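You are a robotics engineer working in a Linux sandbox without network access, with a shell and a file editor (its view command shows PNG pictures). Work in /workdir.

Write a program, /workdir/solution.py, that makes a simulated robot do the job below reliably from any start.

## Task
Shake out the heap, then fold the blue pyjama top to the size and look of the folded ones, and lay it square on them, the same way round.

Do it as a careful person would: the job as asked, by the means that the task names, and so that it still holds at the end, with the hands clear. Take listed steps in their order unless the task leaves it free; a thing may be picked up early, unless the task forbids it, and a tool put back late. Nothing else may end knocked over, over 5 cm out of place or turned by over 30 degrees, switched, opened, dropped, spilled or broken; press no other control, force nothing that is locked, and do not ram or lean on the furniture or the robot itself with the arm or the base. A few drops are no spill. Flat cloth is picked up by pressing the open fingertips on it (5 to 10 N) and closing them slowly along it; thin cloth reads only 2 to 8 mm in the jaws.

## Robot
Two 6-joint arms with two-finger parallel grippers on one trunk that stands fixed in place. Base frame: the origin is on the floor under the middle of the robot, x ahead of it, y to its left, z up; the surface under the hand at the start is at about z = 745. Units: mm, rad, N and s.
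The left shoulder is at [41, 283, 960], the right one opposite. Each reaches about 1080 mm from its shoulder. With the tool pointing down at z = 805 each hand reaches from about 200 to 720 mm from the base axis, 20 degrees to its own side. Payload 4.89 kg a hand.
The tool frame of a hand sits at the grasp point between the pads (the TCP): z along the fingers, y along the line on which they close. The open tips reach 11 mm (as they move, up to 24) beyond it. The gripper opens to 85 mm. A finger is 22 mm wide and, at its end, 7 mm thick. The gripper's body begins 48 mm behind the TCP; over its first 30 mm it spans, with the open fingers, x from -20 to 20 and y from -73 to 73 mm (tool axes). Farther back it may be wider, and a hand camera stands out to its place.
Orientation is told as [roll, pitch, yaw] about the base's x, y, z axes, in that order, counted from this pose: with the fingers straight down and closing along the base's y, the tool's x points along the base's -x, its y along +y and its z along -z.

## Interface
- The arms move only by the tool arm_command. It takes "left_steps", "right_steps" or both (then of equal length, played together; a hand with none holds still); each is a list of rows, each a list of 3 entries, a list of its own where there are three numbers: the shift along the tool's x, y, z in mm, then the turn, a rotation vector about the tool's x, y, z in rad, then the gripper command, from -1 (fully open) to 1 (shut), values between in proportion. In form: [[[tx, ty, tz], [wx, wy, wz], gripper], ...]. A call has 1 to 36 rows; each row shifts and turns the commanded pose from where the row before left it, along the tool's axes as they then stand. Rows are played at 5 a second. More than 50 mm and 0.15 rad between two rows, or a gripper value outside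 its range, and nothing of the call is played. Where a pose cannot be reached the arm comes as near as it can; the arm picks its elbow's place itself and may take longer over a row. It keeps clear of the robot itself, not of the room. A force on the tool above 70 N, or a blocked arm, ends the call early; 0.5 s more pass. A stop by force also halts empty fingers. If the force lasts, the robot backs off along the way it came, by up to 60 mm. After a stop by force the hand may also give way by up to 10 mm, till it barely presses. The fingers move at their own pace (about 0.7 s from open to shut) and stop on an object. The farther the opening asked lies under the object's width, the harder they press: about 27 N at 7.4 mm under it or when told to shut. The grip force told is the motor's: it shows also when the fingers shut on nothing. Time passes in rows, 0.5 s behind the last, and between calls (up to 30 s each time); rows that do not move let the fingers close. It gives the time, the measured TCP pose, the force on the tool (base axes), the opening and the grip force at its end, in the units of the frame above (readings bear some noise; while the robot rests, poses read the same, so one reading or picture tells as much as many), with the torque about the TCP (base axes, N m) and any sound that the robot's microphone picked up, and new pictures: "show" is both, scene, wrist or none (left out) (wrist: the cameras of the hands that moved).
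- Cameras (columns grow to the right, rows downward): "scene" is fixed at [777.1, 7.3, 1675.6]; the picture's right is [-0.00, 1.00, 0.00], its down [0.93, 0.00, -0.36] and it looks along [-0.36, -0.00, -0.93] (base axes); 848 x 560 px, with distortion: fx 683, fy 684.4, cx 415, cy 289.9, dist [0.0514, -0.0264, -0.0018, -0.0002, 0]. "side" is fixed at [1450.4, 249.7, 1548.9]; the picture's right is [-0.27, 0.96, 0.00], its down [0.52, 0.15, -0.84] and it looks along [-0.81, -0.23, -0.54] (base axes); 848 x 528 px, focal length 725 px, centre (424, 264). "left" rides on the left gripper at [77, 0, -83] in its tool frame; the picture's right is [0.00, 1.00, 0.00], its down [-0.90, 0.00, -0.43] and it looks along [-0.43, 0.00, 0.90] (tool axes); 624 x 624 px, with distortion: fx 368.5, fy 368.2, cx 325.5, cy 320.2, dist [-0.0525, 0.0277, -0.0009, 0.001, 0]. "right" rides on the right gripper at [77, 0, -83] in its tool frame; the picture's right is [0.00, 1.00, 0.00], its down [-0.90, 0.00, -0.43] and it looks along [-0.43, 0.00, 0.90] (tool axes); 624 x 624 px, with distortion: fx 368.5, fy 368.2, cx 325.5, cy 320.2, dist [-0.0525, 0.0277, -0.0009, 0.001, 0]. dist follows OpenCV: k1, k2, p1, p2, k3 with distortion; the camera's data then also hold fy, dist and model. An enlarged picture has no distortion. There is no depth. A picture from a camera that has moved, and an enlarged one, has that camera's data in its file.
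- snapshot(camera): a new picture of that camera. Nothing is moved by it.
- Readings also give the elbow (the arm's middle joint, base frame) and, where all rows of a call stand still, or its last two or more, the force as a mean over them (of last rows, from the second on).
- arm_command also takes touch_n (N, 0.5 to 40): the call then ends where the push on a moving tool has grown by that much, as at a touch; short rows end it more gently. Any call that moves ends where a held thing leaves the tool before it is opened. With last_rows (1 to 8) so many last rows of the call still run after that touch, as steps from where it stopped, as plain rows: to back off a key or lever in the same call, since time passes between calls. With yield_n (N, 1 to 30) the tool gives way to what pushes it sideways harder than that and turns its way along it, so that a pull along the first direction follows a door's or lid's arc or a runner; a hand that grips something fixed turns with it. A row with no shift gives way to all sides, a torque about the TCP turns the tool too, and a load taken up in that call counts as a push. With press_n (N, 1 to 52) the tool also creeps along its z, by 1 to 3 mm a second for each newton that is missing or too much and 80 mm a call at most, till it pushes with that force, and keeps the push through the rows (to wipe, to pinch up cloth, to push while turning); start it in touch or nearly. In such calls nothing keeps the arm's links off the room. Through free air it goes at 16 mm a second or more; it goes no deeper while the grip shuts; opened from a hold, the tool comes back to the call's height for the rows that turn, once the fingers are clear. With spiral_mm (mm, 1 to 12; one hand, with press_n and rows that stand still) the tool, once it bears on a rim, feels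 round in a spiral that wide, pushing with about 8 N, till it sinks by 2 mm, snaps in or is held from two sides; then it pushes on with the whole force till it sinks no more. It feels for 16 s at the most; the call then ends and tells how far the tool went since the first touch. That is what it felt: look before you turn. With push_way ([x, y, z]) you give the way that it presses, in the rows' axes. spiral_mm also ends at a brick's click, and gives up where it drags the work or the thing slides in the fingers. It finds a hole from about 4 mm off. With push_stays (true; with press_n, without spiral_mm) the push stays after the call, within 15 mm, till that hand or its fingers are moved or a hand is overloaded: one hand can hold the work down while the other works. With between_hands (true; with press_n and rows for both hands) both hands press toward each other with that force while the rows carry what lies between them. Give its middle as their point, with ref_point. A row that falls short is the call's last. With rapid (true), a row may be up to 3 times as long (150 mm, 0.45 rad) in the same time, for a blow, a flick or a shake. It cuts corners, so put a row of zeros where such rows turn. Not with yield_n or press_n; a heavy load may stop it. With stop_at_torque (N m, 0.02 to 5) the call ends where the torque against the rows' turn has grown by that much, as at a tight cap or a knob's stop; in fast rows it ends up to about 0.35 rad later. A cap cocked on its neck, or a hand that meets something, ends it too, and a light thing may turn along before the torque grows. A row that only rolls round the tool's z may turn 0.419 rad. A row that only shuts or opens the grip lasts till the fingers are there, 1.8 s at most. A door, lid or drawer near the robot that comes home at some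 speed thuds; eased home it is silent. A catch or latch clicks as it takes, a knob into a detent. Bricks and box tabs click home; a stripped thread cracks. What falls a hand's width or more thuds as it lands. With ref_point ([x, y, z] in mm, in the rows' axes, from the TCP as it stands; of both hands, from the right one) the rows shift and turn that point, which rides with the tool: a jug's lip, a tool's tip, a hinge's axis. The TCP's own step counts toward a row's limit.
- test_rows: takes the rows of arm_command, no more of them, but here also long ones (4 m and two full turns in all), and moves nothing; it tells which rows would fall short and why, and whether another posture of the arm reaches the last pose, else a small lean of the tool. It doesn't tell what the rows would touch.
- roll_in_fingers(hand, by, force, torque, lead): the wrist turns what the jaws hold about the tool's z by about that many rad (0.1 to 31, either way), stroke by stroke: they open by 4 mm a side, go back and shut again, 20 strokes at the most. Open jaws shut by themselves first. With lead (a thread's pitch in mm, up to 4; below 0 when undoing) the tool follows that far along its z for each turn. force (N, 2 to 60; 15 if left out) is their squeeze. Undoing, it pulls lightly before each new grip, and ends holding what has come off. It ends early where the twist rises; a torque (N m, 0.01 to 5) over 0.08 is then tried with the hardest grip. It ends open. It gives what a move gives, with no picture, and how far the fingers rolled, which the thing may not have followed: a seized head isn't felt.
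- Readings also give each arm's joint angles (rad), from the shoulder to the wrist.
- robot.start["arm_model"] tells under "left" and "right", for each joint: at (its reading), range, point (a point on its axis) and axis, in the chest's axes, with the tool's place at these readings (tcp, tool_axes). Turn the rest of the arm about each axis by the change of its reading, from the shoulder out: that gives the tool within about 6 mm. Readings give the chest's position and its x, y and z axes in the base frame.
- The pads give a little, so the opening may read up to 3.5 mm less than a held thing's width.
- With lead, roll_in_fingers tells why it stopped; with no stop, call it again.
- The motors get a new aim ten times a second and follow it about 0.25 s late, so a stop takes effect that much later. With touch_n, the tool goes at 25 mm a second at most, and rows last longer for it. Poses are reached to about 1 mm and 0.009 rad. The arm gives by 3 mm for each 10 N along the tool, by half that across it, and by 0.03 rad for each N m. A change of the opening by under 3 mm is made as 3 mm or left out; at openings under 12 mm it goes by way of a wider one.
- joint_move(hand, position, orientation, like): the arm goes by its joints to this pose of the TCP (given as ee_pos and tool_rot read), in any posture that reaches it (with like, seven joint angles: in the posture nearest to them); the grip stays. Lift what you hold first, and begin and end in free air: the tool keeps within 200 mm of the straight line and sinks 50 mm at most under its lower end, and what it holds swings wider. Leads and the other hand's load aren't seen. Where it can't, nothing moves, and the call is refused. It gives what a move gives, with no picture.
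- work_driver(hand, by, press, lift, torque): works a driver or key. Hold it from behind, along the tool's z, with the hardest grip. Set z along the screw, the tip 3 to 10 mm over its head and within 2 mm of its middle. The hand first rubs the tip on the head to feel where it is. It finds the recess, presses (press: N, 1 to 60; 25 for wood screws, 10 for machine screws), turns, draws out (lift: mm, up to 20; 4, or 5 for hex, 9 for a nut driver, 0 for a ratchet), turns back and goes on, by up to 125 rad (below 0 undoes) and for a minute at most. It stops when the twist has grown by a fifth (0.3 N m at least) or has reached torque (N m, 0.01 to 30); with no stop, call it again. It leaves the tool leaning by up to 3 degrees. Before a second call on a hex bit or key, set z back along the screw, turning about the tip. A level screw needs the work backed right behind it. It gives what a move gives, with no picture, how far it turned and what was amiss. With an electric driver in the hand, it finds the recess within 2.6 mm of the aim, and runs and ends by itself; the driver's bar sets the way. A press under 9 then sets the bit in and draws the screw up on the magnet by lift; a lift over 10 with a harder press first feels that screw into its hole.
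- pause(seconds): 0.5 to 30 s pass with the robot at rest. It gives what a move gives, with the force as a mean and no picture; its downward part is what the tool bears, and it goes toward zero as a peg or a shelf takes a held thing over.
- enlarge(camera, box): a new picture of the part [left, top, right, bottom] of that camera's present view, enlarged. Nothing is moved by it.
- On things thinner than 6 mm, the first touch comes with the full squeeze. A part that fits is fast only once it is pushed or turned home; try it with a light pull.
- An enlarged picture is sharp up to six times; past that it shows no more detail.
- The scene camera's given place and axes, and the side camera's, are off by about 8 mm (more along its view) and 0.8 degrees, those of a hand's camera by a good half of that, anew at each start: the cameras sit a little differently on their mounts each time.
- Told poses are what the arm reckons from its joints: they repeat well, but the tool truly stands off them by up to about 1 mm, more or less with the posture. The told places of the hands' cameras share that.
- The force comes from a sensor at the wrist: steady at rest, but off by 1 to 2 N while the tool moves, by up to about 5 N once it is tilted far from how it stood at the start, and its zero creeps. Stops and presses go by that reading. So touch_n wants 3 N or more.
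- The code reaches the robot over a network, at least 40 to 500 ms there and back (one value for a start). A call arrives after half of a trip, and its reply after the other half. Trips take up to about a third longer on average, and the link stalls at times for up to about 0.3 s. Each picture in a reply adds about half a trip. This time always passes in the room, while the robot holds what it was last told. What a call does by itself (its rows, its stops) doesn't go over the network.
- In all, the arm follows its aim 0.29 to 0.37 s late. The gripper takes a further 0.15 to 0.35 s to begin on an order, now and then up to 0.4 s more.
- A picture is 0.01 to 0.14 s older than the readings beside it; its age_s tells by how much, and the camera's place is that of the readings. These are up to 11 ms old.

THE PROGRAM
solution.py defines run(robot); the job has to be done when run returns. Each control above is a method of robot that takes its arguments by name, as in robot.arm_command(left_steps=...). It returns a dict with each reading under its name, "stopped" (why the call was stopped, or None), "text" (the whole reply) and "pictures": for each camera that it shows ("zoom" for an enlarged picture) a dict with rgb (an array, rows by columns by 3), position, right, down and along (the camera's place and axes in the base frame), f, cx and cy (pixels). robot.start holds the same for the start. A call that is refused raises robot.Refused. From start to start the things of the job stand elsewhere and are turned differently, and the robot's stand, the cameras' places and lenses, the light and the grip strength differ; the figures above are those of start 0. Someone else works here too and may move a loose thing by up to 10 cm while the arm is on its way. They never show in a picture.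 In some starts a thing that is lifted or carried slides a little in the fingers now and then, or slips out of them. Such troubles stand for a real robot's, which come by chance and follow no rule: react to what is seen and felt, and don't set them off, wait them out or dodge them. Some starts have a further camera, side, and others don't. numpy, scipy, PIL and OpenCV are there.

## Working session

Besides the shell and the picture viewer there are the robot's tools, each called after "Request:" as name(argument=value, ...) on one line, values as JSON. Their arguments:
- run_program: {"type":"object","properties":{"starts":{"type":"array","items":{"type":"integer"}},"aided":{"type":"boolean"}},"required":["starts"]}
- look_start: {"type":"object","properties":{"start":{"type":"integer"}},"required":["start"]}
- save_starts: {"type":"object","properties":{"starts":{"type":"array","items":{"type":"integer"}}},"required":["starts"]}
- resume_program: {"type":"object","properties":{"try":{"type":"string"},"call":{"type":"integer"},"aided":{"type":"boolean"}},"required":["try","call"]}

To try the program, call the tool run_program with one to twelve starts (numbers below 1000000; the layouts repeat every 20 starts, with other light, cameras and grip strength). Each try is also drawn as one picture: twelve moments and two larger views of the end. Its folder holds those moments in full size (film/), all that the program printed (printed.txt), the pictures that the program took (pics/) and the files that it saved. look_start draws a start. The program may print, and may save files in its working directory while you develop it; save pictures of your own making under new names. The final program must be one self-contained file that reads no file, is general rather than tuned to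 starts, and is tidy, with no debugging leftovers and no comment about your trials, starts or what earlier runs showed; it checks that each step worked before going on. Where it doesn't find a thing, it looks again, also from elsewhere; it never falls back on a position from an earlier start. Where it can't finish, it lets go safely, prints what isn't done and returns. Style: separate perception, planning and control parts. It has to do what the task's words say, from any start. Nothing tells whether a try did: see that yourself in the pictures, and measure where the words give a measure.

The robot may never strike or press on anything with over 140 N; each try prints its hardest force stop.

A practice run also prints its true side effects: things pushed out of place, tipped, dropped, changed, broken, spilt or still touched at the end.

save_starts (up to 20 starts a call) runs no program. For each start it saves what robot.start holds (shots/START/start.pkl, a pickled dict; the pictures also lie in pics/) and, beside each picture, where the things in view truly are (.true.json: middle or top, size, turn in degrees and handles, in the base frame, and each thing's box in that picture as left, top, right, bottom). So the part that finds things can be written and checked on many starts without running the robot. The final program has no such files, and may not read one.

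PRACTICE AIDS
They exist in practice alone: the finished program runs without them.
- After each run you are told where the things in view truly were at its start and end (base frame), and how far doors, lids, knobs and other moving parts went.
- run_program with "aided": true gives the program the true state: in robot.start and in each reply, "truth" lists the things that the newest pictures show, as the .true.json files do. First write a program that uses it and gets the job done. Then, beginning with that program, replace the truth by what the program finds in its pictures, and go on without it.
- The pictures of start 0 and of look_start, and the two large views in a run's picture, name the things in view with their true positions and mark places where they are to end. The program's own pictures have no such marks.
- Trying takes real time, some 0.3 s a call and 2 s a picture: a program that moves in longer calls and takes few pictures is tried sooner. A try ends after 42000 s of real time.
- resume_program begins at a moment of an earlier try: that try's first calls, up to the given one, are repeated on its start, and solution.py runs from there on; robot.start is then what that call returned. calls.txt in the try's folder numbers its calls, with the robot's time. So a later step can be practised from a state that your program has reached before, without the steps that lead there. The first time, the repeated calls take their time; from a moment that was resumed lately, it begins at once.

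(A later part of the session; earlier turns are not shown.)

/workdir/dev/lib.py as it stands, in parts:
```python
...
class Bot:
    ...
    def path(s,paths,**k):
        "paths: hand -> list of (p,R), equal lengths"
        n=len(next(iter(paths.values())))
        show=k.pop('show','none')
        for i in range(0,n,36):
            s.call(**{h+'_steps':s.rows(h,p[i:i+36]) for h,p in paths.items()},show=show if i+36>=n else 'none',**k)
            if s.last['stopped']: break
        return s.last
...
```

```bash
cd /workdir; cat dev/aid.py dev/e6.py dev/view.py dev/mont.py dev/geo.py
```

```text
import os,pickle,time,json
T0=time.time()
def startno(): return int(os.getcwd().split('start')[-1].split('_')[0])
LOG=open('log.txt','a')
def log(*a): print(*a,file=LOG,flush=True)
def project(pic,P):
    P=np.asarray(P,float); d=P-np.asarray(pic['position'])
    z=d@np.asarray(pic['along']); zz=np.maximum(z,1e-3)
    x=d@np.asarray(pic['right'])/zz; y=d@np.asarray(pic['down'])/zz; r2=x*x+y*y
    if pic.get('dist') is not None:
        k1,k2,p1,p2,k3=pic['dist']; g=1+k1*r2+k2*r2**2+k3*r2**3
        x,y=x*g+2*p1*x*y+p2*(r2+2*x*x), y*g+p1*(r2+2*y*y)+2*p2*x*y
    return pic['cx']+pic['f']*x, pic['cy']+pic.get('fy',pic['f'])*y
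class Table:
    def margin(s,p):
        u=(p[...,0]-p[...,1])/2**.5; v=(p[...,0]+p[...,1])/2**.5
        return np.minimum(np.minimum(u-250,v-225),985-v)
def top(truth): return [t for t in truth if t['name'].startswith('blue')][0]
def pile_of(truth):
    x=max([t for t in truth if 'yaw' in t],key=lambda t:t['centre'][2]); return Box(np.array(x['centre'][:2]),x['yaw']-90,229,189,786.)
_cmd=Hands.command
def _command(s,rows,**o):
    try: _cmd(s,rows,**o)
    finally:
        l=s.reading; log('   t',l['time_s'],round(time.time()-T0),len(next(iter(rows.values()))),*[k for k in o if k!='push_way'],*[f"{h[0]}:{np.round(l[h+'_ee_pos']).astype(int).tolist()} F{l[h+'_ft_force']} w{l[h+'_grip_width']} f{l[h+'_finger_force']}" for h in rows],l['stopped'] or '')
Hands.command=_command
def snap(H,name,cams=('scene','side')):
    out={}
    for c in cams:
        if c in H.robot.start['pictures']:
            r=H.robot.snapshot(camera=c); out[c]=r['pictures'][c]
            try: t=top(r['truth']); out['truth']=t
            except Exception: pass
    t=out.get('truth'); log(name,t and (t['own_corners'],t['neck'])); pickle.dump(out,open(name+'.pkl','wb'))
def look(H,name,c):
    H.move([viewpoints(c)],rest=1); out={'zoom':{},'pictures':{}}
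    for h in HANDS:
        r=H.robot.snapshot(camera=h); out['pictures'][h]=p=r['pictures'][h]; out['truth']=r['truth']; t=top(r['truth'])
        u,v=project(p,np.array(t['centre'])); u=float(np.clip(u,175,449)); v=float(np.clip(v,175,449))
        out['zoom'][h]=H.robot.enlarge(camera=h,box=[int(u-175),int(v-175),int(u+175),int(v+175)])['pictures']['zoom']
    log(name,json.dumps(t)); pickle.dump(out,open(name+'.pkl','wb')); H.view=out
    return t
def blue_along(H,pts):
    p=H.view['zoom']['left']; u,v=project(p,at_height(pts,753.)); im=np.asarray(p['rgb']).astype(float)
    c=im[np.clip(v,0,623).astype(int),np.clip(u,0,623).astype(int)]
    return (c[:,2]-c[:,0])/c.sum(1)>.1
VAR={0:(100,1,0,0),7:(115,-1,0,0),8:(88,1,1,0),2:(100,-1,1,0),10:(115,1,0,1),16:(100,1,0,1)}
def spread(H,table,t,limit,next_span,change,drop=None,shake=False,name=''):
    hold=Hold.of(H.aims()); c=np.array(t['centre'][:2]); c=c+np.clip(np.array([830,0])-c,-120,120)
    first=np.clip(hold.bar,35,145)
    H.move([hold.at(hold.centre+(c-hold.centre)*.2,TABLE_Z+110),hold.at(c,TABLE_Z+(drop or 330)+30,first)])
    hold=pull_taut(H,limit); drop=drop or min(390,GARMENT_AREA/hold.span); log('span',hold.span,'drop',drop)
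    snap(H,'hang%d'%limit,('left','side'))
    if shake:
        H.move([hold.at(hold.centre,TABLE_Z+drop+110)]); H.shake(1,100)
    route=first_route(H,spreading_paths(hold,drop,next_span,change,table,H.pile))
    log('route',[{h[0]:(s[h].point.round().tolist(),round(s[h].yaw),s[h].lean.round().tolist()) for h in HANDS} for s in route[1:]])
    H.follow(route,shift=42); let_go(H)
    return Hold.of(route[-1]).centre*.45+Hold.of(route[-4]).centre*.55
def run(robot):
    try: job(robot)
    except Setback as e: print('SETBACK',e); log('SETBACK',e)
def job(robot):
    H=Hands(robot); k=startno(); xs,side,wipe,low=VAR[k%20]; table=Table()
    H.pile=pile=pile_of(robot.start['truth']); t=top(robot.start['truth'])
    oc=np.array(t['own_corners'])[:,:2]; c=np.array(t['centre'][:2]); idx=dict(zip(HANDS,(2,3) if oc[2][1]>oc[3][1] else (3,2))); change=idx['left']!=2
    g={}
    for h in HANDS:
        v=c-oc[idx[h]]; v/=length(v); g[h]=Grasp(oc[idx[h]]+v*16,azimuth(v),45,TABLE_Z+10)
    take(H,g); c=spread(H,table,t,440,280,False,shake=True); t=look(H,'a_sleeves',c)
    oc=np.array(t['own_corners'])[:,:2]; idx={h:3-i for h,i in idx.items()}
    e=oc[idx['left']]-oc[idx['right']]; e/=length(e); n=np.array([-e[1],e[0]]); n*=np.sign(n@(np.array(t['centre'][:2])-oc[0]))
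    g={}
    for h in HANDS:
        v=(n-SIDE[h]*e)/2**.5; g[h]=Grasp(oc[idx[h]]+v*22,azimuth(v),45)
    take(H,g); c=spread(H,table,t,320,2*xs,change,drop=380); t=look(H,'b_hem',c)
    oc=np.array(t['own_corners'])[:,:2]; nk=np.array(t['neck'][:2]); a=nk-(oc[0]+oc[1])/2; log('L',length(a)); a/=length(a); lf=np.array([a[1],-a[0]])
    g={}
    for h in HANDS:
        s=np.arange(10,-70,-1.); pts=nk+lf*SIDE[h]*xs+a*s[:,None]; b=blue_along(H,pts); edge=s[np.argmax(b)] if b.any() else -25
        log('shoulder edge',edge); edge=np.clip(edge,-45,-10)
        g[h]=Grasp(nk+lf*SIDE[h]*xs+a*(edge-13),azimuth(a)-SIDE[h]*15,30)
    Lp=222; drop=GARMENT_LENGTH-SHOULDER_DROP; tl=Lp-SHOULDER_DROP; cc=np.array(t['centre'][:2])
    def lift(hold): return [hold.at(hold.centre+(cc-hold.centre)*.2,TABLE_Z+110),hold.at(cc*.5+np.array([420,0]),TABLE_Z+drop+40,np.clip(hold.bar,60,140))]
    take(H,g,lift); hold=Hold.of(H.aims()); hold.span+=3; H.move(lift(hold))
    places=bottom_fold_places(hold,tl,table,pile); paths=[doubling_path(hold,p,w,w+90,TABLE_Z,drop,tl,12 if wipe else 20,15 if wipe else 40) for p,w in places]
    route=first_route(H,paths); fin=Hold.of(route[-1]); d=fin.bar-90; log('fold place',fin.centre,d)
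    H.follow(route[:2],rest=1); snap(H,'c_hang'); H.follow(route[1:],shift=32); let_go(H,slide=-45*heading(d) if wipe else None)
    t=look(H,'d_half',fin.centre+heading(d)*80)
    s=np.arange(300,60,-1.); o=fin.centre; b=blue_along(H,o+heading(d+90)*side*88+heading(d)*s[:,None]); far=s[np.argmax(b)] if b.any() else tl
    log('fold at',far,'wanted',tl,'neck',(np.array(t['neck'][:2])-o)@heading(d),'hem',(np.array(t['own_corners'])[:2,:2]-o)@heading(d)); far=np.clip(far,150,230)
    hem=2*far-drop+FOLD_LOSS; a0=np.clip(hem+24,15,far-135); a1=far-20
    def plan_drape(hold):
        way=pile.axis-side*90; mid=(a0+a1)/2-(far-SHOULDER_DROP)/2
        end=pile.point(mid,side*84); body=BODY_WIDTH/2+88-10
        p=doubling_path(hold,end,way,pile.axis,pile.top,body,172,14 if wipe else 22,15 if wipe else 40)
        if low: p[3:6]=[hold.at(end+x*heading(way),pile.top+z,pile.axis,l*heading(way)) for x,z,l in((115,125,10),(55,65,30),(15,30,40))]
        st=Hold.of(p[0]).centre
        return [hold.at(hold.centre-side*50*heading(d+90),TABLE_Z+130),hold.at(hold.centre-side*50*heading(d+90),pile.top+335),hold.at(st-70*heading(way),pile.top+335,pile.axis)]+p
    g={h:Grasp(o+heading(d+90)*side*88+heading(d)*x,d+90,0,TABLE_Z+12) for h,x in(('left',a1),('right',a0))}
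    try: take(H,g,plan_drape)
    except Setback as e:
        if 'get at' not in str(e): raise
        side=-side; log('other side'); g={h:Grasp(o+heading(d+90)*side*88+heading(d)*x,d+90,0,TABLE_Z+12) for h,x in(('left',a1),('right',a0))}; take(H,g,plan_drape)
    hold=Hold.of(H.aims()); hold.span+=2; p=plan_drape(hold)
    H.move(p[:3],rest=1); snap(H,'e_hang'); H.move(p[3:6],shift=32); snap(H,'f_turn'); H.move(p[6:],shift=30); snap(H,'g_down')
    let_go(H,slide=45*heading(pile.axis+side*90) if wipe else None)
    t=look(H,'h_end',pile.centre); print('end',pile.local(np.array(t['corners'])).round().tolist(),t['top_z'])
import pickle,sys,cv2,numpy as np
sys.path.insert(0,'/workdir/dev'); from geo import *
def view(pic,o,a,z,w=270,up=60,dn=420,s=.6,marks=True):
    a=np.array(a,float)[:2]; a/=np.linalg.norm(a); n=np.array([a[1],-a[0]])
    Y,X=np.meshgrid(np.arange(up,-dn,-s),np.arange(-w,w,s),indexing='ij')
    P=np.array(o)[:2]+Y[...,None]*a+X[...,None]*n
    u,v=project(pic,np.dstack([P,np.full(X.shape,z)]))
    im=np.ascontiguousarray(cv2.remap(np.asarray(pic['rgb']),u.astype('f4'),v.astype('f4'),1)[:,:,::-1])
    if marks:
      for y in range(500,-int(dn),-50):
        for x in range(-500,int(w),50): cv2.drawMarker(im,(int((x+w)/s),int((up-y)/s)),(0,0,255),0,5 if x or y else 20)
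    return im
import sys, cv2, numpy as np
def mont(files, out, cols=4, w=480):
    ims=[]
    for f in files:
        im=cv2.imread(f)
        if im is None: continue
        im=cv2.resize(im,(w,int(im.shape[0]*w/im.shape[1])),interpolation=cv2.INTER_AREA)
        cv2.putText(im,f[-28:],(4,14),0,0.45,(0,0,255),1)
        ims.append(im)
    h=max(i.shape[0] for i in ims)
    ims=[np.pad(i,((0,h-i.shape[0]),(0,0),(0,0))) for i in ims]
    while len(ims)%cols: ims.append(np.zeros_like(ims[0]))
    cv2.imwrite(out,np.vstack([np.hstack(ims[i:i+cols]) for i in range(0,len(ims),cols)]))
if __name__=='__main__':
    mont(sys.argv[4:],sys.argv[1],int(sys.argv[2]),int(sys.argv[3]))
import numpy as np, cv2, pickle, json
def project(pic,P):
    P=np.asarray(P,float); d=P-np.asarray(pic['position'])
    z=d@np.asarray(pic['along']); zz=np.maximum(z,1e-3)
    x=d@np.asarray(pic['right'])/zz; y=d@np.asarray(pic['down'])/zz
    r2=x*x+y*y
    ok=(z>1)&(r2<2.0)
    if pic.get('dist') is not None:
        k1,k2,p1,p2,k3=pic['dist']; g=1+k1*r2+k2*r2**2+k3*r2**3
        x,y=x*g+2*p1*x*y+p2*(r2+2*x*x), y*g+p1*(r2+2*y*y)+2*p2*x*y
    u=pic['cx']+pic['f']*x; v=pic['cy']+pic.get('fy',pic['f'])*y
    return np.where(ok,u,-1e4),np.where(ok,v,-1e4)
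def ortho(pic,z=745,x0=200,x1=1500,y0=-900,y1=800,s=2):
    X,Y=np.meshgrid(np.arange(x1,x0,-s),np.arange(y1,y0,-s),indexing='ij')
    u,v=project(pic,np.stack([X,Y,np.full(X.shape,z)],-1))
    return cv2.remap(np.asarray(pic['rgb']),u.astype('f4'),v.astype('f4'),cv2.INTER_LINEAR)
```

```bash
cd /workdir; cat > dev/s9.py <<'E'
import sys,pickle,cv2,numpy as np
sys.path.insert(0,'dev'); from view import *
name=sys.argv[1]; ims=[]
for k in sys.argv[2:]:
    try: d=pickle.load(open(f'runs/{k}/{name}.pkl','rb'))
    except Exception as e: print(k,e); continue
    im=np.ascontiguousarray(np.asarray(d['zoom']['left']['rgb'])[:,:,::-1]); cv2.putText(im,k,(5,20),0,.7,(0,0,255),2); ims.append(im)
while len(ims)%3: ims.append(ims[0]*0)
cv2.imwrite('/tmp/m.png',np.vstack([np.hstack(ims[i:i+3]) for i in range(0,len(ims),3)]))
E
python3 dev/s9.py h_end 009_start{0,7,8,2,10,16}; cp /tmp/m.png /tmp/m1.png;  python3 dev/s9.py d_half 009_start{0,7,8,2,10,16}; cp /tmp/m.png /tmp/m2.png; python3 dev/s9.py b_hem 009_start{0,7,8,2,10,16}; cp /tmp/m.png /tmp/m3.png; python3 dev/s9.py a_sleeves 009_start{0,7,8,2,10,16}; cp /tmp/m.png /tmp/m4.png; for k in 0 7 8 2 10 16; do echo $k; grep -v '^   t' runs/009_start$k/log.txt | grep -v '^route' | cut -c1-200; done
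```

```text
009_start16 [Errno 2] No such file or directory: 'runs/009_start16/h_end.pkl'
009_start16 [Errno 2] No such file or directory: 'runs/009_start16/d_half.pkl'
0
span 362.5144931614935 drop 344.81380015974923
hang440 ([[819.0, -276.0, 822.0], [875.0, 23.0, 826.0], [875.0, 85.0, 1098.0], [782.0, -299.0, 1023.0]], [818.0, -116.0, 1006.0])
a_sleeves {"name": "blue pyjama top", "centre": [1001.0, -9.0, 754.0], "corners": [[1089.0, -194.0, 752.0], [1073.0, 212.0, 762.0], [819.0, 138.0, 748.0], [848.0, -177.0, 747.0]], "top_z": 780.0, "own
span 285.0982137211172 drop 380
hang320 ([[896.0, -147.0, 1146.0], [870.0, 156.0, 1143.0], [859.0, 183.0, 837.0], [893.0, -177.0, 820.0]], [887.0, 21.0, 768.0])
b_hem {"name": "blue pyjama top", "centre": [826.0, -112.0, 751.0], "corners": [[917.0, -350.0, 748.0], [1064.0, -86.0, 767.0], [834.0, 123.0, 756.0], [611.0, -87.0, 754.0]], "top_z": 778.0, "own_corn
L 339.08000530848176
shoulder edge -16.0
shoulder edge -21.0
fold place [ 700. -300.] 45.0
c_hang ([[841.0, -378.0, 761.0], [662.0, -209.0, 750.0], [575.0, -165.0, 1026.0], [751.0, -409.0, 1028.0]], [686.0, -312.0, 1114.0])
d_half {"name": "blue pyjama top", "centre": [765.0, -248.0, 756.0], "corners": [[810.0, -409.0, 761.0], [946.0, -290.0, 754.0], [724.0, -78.0, 753.0], [596.0, -167.0, 749.0]], "top_z": 781.0, "own_co
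fold at 178.0 wanted 187.0 neck -21.213203435596427 hem [21.21320344 45.96194078]
e_hang ([[467.0, 50.0, 859.0], [468.0, 55.0, 1111.0], [450.0, 96.0, 999.0], [512.0, -2.0, 807.0]], [410.0, 18.0, 1041.0])
f_turn ([[509.0, 9.0, 806.0], [565.0, -62.0, 975.0], [550.0, -19.0, 864.0], [472.0, 51.0, 794.0]], [509.0, -121.0, 910.0])
g_down ([[490.0, 24.0, 799.0], [453.0, 77.0, 802.0], [514.0, 33.0, 799.0], [470.0, 52.0, 788.0]], [430.0, -23.0, 788.0])
h_end {"name": "blue pyjama top", "centre": [524.0, 48.0, 800.0], "corners": [[649.0, 44.0, 831.0], [527.0, 175.0, 784.0], [388.0, 60.0, 802.0], [495.0, -100.0, 786.0]], "top_z": 846.0, "own_corners":
7
span 363.76229317898657 drop 343.63099844022224
hang440 ([[811.0, -278.0, 837.0], [873.0, 14.0, 831.0], [874.0, 87.0, 1095.0], [791.0, -306.0, 1028.0]], [824.0, -116.0, 1005.0])
a_sleeves {"name": "blue pyjama top", "centre": [1009.0, -179.0, 754.0], "corners": [[1133.0, -327.0, 757.0], [1039.0, 54.0, 758.0], [811.0, -71.0, 751.0], [882.0, -356.0, 754.0]], "top_z": 782.0, "ow
span 264.83536035512327 drop 380
hang320 ([[912.0, -204.0, 1134.0], [853.0, 85.0, 1147.0], [845.0, 103.0, 828.0], [964.0, -245.0, 837.0]], [923.0, -64.0, 774.0])
b_hem {"name": "blue pyjama top", "centre": [870.0, -185.0, 752.0], "corners": [[1102.0, -174.0, 756.0], [898.0, 53.0, 769.0], [663.0, -80.0, 754.0], [886.0, -393.0, 755.0]], "top_z": 776.0, "own_corn
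L 335.7249618363222
shoulder edge -12.0
shoulder edge -30.0
fold place [ 840. -200.] 65.0
c_hang ([[1017.0, -211.0, 773.0], [755.0, -127.0, 746.0], [716.0, -86.0, 1009.0], [1014.0, -297.0, 1078.0]], [817.0, -223.0, 1094.0])
d_half {"name": "blue pyjama top", "centre": [884.0, -125.0, 756.0], "corners": [[978.0, -268.0, 754.0], [1068.0, -108.0, 760.0], [709.0, 2.0, 747.0], [700.0, -108.0, 752.0]], "top_z": 791.0, "own_cor
fold at 195.0 wanted 187.0 neck -8.874983496554687 hem [38.0723119  40.38563507]
other side
e_hang ([[482.0, 55.0, 851.0], [472.0, 18.0, 1075.0], [501.0, 88.0, 985.0], [540.0, 15.0, 810.0]], [473.0, -8.0, 1051.0])
f_turn ([[518.0, 35.0, 808.0], [597.0, -65.0, 949.0], [620.0, 10.0, 858.0], [526.0, 25.0, 788.0]], [598.0, -96.0, 924.0])
g_down ([[515.0, 35.0, 789.0], [485.0, 18.0, 792.0], [576.0, 32.0, 801.0], [526.0, 24.0, 787.0]], [494.0, -24.0, 790.0])
h_end {"name": "blue pyjama top", "centre": [563.0, 47.0, 804.0], "corners": [[576.0, -94.0, 806.0], [680.0, 91.0, 809.0], [534.0, 166.0, 792.0], [437.0, 29.0, 796.0]], "top_z": 835.0, "own_corners": 
8
span 296.6474565268311 drop 390
hang440 ([[841.0, -275.0, 879.0], [860.0, -179.0, 868.0], [867.0, -19.0, 1097.0], [788.0, -333.0, 1023.0]], [805.0, -193.0, 980.0])
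a_sleeves {"name": "blue pyjama top", "centre": [955.0, -180.0, 760.0], "corners": [[979.0, -358.0, 753.0], [1113.0, -211.0, 755.0], [880.0, 22.0, 749.0], [765.0, -171.0, 753.0]], "top_z": 791.0, "own
span 246.77381175661293 drop 380
hang320 ([[938.0, -151.0, 1147.0], [746.0, 29.0, 1096.0], [703.0, 57.0, 908.0], [984.0, -123.0, 901.0]], [840.0, -36.0, 837.0])
b_hem {"name": "blue pyjama top", "centre": [950.0, -176.0, 756.0], "corners": [[1115.0, -282.0, 766.0], [997.0, 3.0, 751.0], [789.0, -32.0, 769.0], [912.0, -375.0, 750.0]], "top_z": 794.0, "own_corne
L 247.90018152474192
shoulder edge -3.0
shoulder edge -21.0
fold place [780.  20.] 25.0
c_hang ([[876.0, -91.0, 751.0], [756.0, 115.0, 751.0], [701.0, 115.0, 998.0], [793.0, -95.0, 1016.0]], [766.0, 16.0, 1114.0])
d_half {"name": "blue pyjama top", "centre": [846.0, 48.0, 758.0], "corners": [[991.0, -45.0, 755.0], [817.0, 213.0, 774.0], [716.0, 117.0, 748.0], [842.0, -110.0, 755.0]], "top_z": 793.0, "own_corner
fold at 151.0 wanted 187.0 neck -37.153738685356586 hem [41.42384655  3.17332939]
e_hang ([[470.0, 10.0, 870.0], [461.0, -29.0, 1052.0], [508.0, 51.0, 1031.0], [553.0, -16.0, 805.0]], [467.0, -67.0, 1038.0])
f_turn ([[522.0, -42.0, 803.0], [581.0, -122.0, 921.0], [630.0, -46.0, 896.0], [551.0, -15.0, 788.0]], [586.0, -165.0, 906.0])
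g_down ([[522.0, -41.0, 790.0], [513.0, -32.0, 793.0], [542.0, 26.0, 788.0], [551.0, -15.0, 787.0]], [494.0, -93.0, 791.0])
h_end {"name": "blue pyjama top", "centre": [560.0, 0.0, 799.0], "corners": [[578.0, -142.0, 792.0], [682.0, 15.0, 804.0], [551.0, 115.0, 807.0], [422.0, -23.0, 781.0]], "top_z": 836.0, "own_corners":
2
span 361.69673522544065 drop 345.59338757119053
hang440 ([[844.0, 84.0, 830.0], [791.0, -202.0, 830.0], [786.0, -269.0, 1096.0], [888.0, 115.0, 1034.0]], [846.0, -63.0, 1014.0])
a_sleeves {"name": "blue pyjama top", "centre": [996.0, -102.0, 754.0], "corners": [[1119.0, -310.0, 752.0], [1066.0, 69.0, 770.0], [776.0, 5.0, 747.0], [830.0, -286.0, 751.0]], "top_z": 792.0, "own_c
span 266.6654211728163 drop 380
hang320 ([[842.0, 143.0, 1142.0], [905.0, -143.0, 1139.0], [907.0, -180.0, 853.0], [824.0, 161.0, 824.0]], [873.0, -29.0, 757.0])
b_hem {"name": "blue pyjama top", "centre": [860.0, -155.0, 750.0], "corners": [[1042.0, -348.0, 754.0], [998.0, 13.0, 754.0], [694.0, -17.0, 762.0], [735.0, -392.0, 748.0]], "top_z": 777.0, "own_corn
L 411.63485032246723
shoulder edge -16.0
shoulder edge -12.0
fold place [ 740. -300.] 55.0
c_hang ([[884.0, -319.0, 757.0], [693.0, -240.0, 747.0], [621.0, -236.0, 1002.0], [830.0, -419.0, 1036.0]], [729.0, -316.0, 1131.0])
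d_half {"name": "blue pyjama top", "centre": [785.0, -251.0, 757.0], "corners": [[829.0, -398.0, 758.0], [959.0, -283.0, 763.0], [697.0, -92.0, 765.0], [625.0, -215.0, 750.0]], "top_z": 787.0, "own_co
fold at 157.0 wanted 187.0 neck -48.99107243033927 hem [31.39715404 28.7442465 ]
other side
e_hang ([[466.0, 12.0, 854.0], [475.0, 33.0, 1098.0], [500.0, 89.0, 1100.0], [509.0, 16.0, 811.0]], [434.0, -8.0, 1035.0])
f_turn ([[507.0, -23.0, 805.0], [599.0, -60.0, 962.0], [620.0, -5.0, 966.0], [510.0, 9.0, 800.0]], [555.0, -104.0, 903.0])
g_down ([[502.0, -19.0, 797.0], [465.0, 43.0, 788.0], [485.0, 100.0, 790.0], [507.0, 10.0, 795.0]], [472.0, -60.0, 788.0])
h_end {"name": "blue pyjama top", "centre": [532.0, 37.0, 797.0], "corners": [[554.0, -113.0, 792.0], [665.0, 69.0, 817.0], [499.0, 164.0, 784.0], [401.0, 13.0, 781.0]], "top_z": 830.0, "own_corners":
10
span 370.0348809908919 drop 337.80599187101166
hang440 ([[811.0, 19.0, 829.0], [750.0, -266.0, 829.0], [748.0, -344.0, 1097.0], [845.0, 57.0, 1032.0]], [807.0, -140.0, 1006.0])
a_sleeves {"name": "blue pyjama top", "centre": [950.0, 82.0, 753.0], "corners": [[1024.0, -151.0, 747.0], [1074.0, 225.0, 763.0], [781.0, 259.0, 747.0], [735.0, -32.0, 756.0]], "top_z": 786.0, "own_c
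span 266.86961003428837 drop 380
hang320 ([[853.0, 141.0, 1146.0], [810.0, -145.0, 1138.0], [878.0, -203.0, 847.0], [833.0, 173.0, 817.0]], [825.0, -35.0, 758.0])
b_hem {"name": "blue pyjama top", "centre": [801.0, 117.0, 750.0], "corners": [[920.0, -69.0, 754.0], [998.0, 295.0, 758.0], [717.0, 357.0, 751.0], [557.0, 58.0, 760.0]], "top_z": 776.0, "own_corners"
L 405.3991859883293
shoulder edge -33.0
shoulder edge -29.0
fold place [740.   0.] 45.00000000000003
c_hang ([[903.0, -52.0, 767.0], [693.0, 146.0, 753.0], [596.0, 143.0, 1057.0], [831.0, -135.0, 1048.0]], [720.0, -23.0, 1102.0])
d_half {"name": "blue pyjama top", "centre": [802.0, 53.0, 755.0], "corners": [[845.0, -112.0, 769.0], [992.0, 7.0, 753.0], [757.0, 236.0, 758.0], [631.0, 127.0, 753.0]], "top_z": 793.0, "own_corners"
fold at 186.0 wanted 187.0 neck -36.062445840513924 hem [24.74873734 35.35533906]
e_hang ([[349.0, -38.0, 869.0], [351.0, -54.0, 1074.0], [347.0, 4.0, 1006.0], [384.0, -45.0, 800.0]], [318.0, -75.0, 1032.0])
f_turn ([[395.0, -102.0, 809.0], [455.0, -169.0, 942.0], [450.0, -113.0, 873.0], [393.0, -57.0, 788.0]], [438.0, -223.0, 904.0])
g_down ([[391.0, -101.0, 796.0], [353.0, -68.0, 803.0], [424.0, -71.0, 799.0], [393.0, -57.0, 788.0]], [353.0, -127.0, 788.0])
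h_end {"name": "blue pyjama top", "centre": [437.0, -50.0, 802.0], "corners": [[427.0, -200.0, 787.0], [564.0, -26.0, 818.0], [457.0, 81.0, 799.0], [302.0, -56.0, 801.0]], "top_z": 831.0, "own_corners
16
span 376.98235463425084 drop 331.580506258112
hang440 ([[843.0, 50.0, 828.0], [787.0, -234.0, 829.0], [786.0, -314.0, 1098.0], [872.0, 90.0, 1030.0]], [840.0, -109.0, 1004.0])
a_sleeves {"name": "blue pyjama top", "centre": [1045.0, 24.0, 756.0], "corners": [[1143.0, -198.0, 755.0], [1108.0, 210.0, 754.0], [879.0, 184.0, 747.0], [862.0, -115.0, 756.0]], "top_z": 789.0, "own
span 261.81307612504554 drop 380
hang320 ([[934.0, 141.0, 1146.0], [925.0, -147.0, 1137.0], [975.0, -204.0, 851.0], [916.0, 170.0, 828.0]], [926.0, -33.0, 762.0])
b_hem {"name": "blue pyjama top", "centre": [845.0, 156.0, 750.0], "corners": [[976.0, -21.0, 753.0], [1026.0, 351.0, 747.0], [746.0, 385.0, 750.0], [614.0, 113.0, 750.0]], "top_z": 780.0, "own_corner
L 407.5340476573706
shoulder edge 10.0
shoulder edge -22.0
SETBACK a move ended early: stopped in row 11 (left hand): the force on the tool passed its limit at 70 N (the readings are from after the stop); the commanded pose is now the measured one
```

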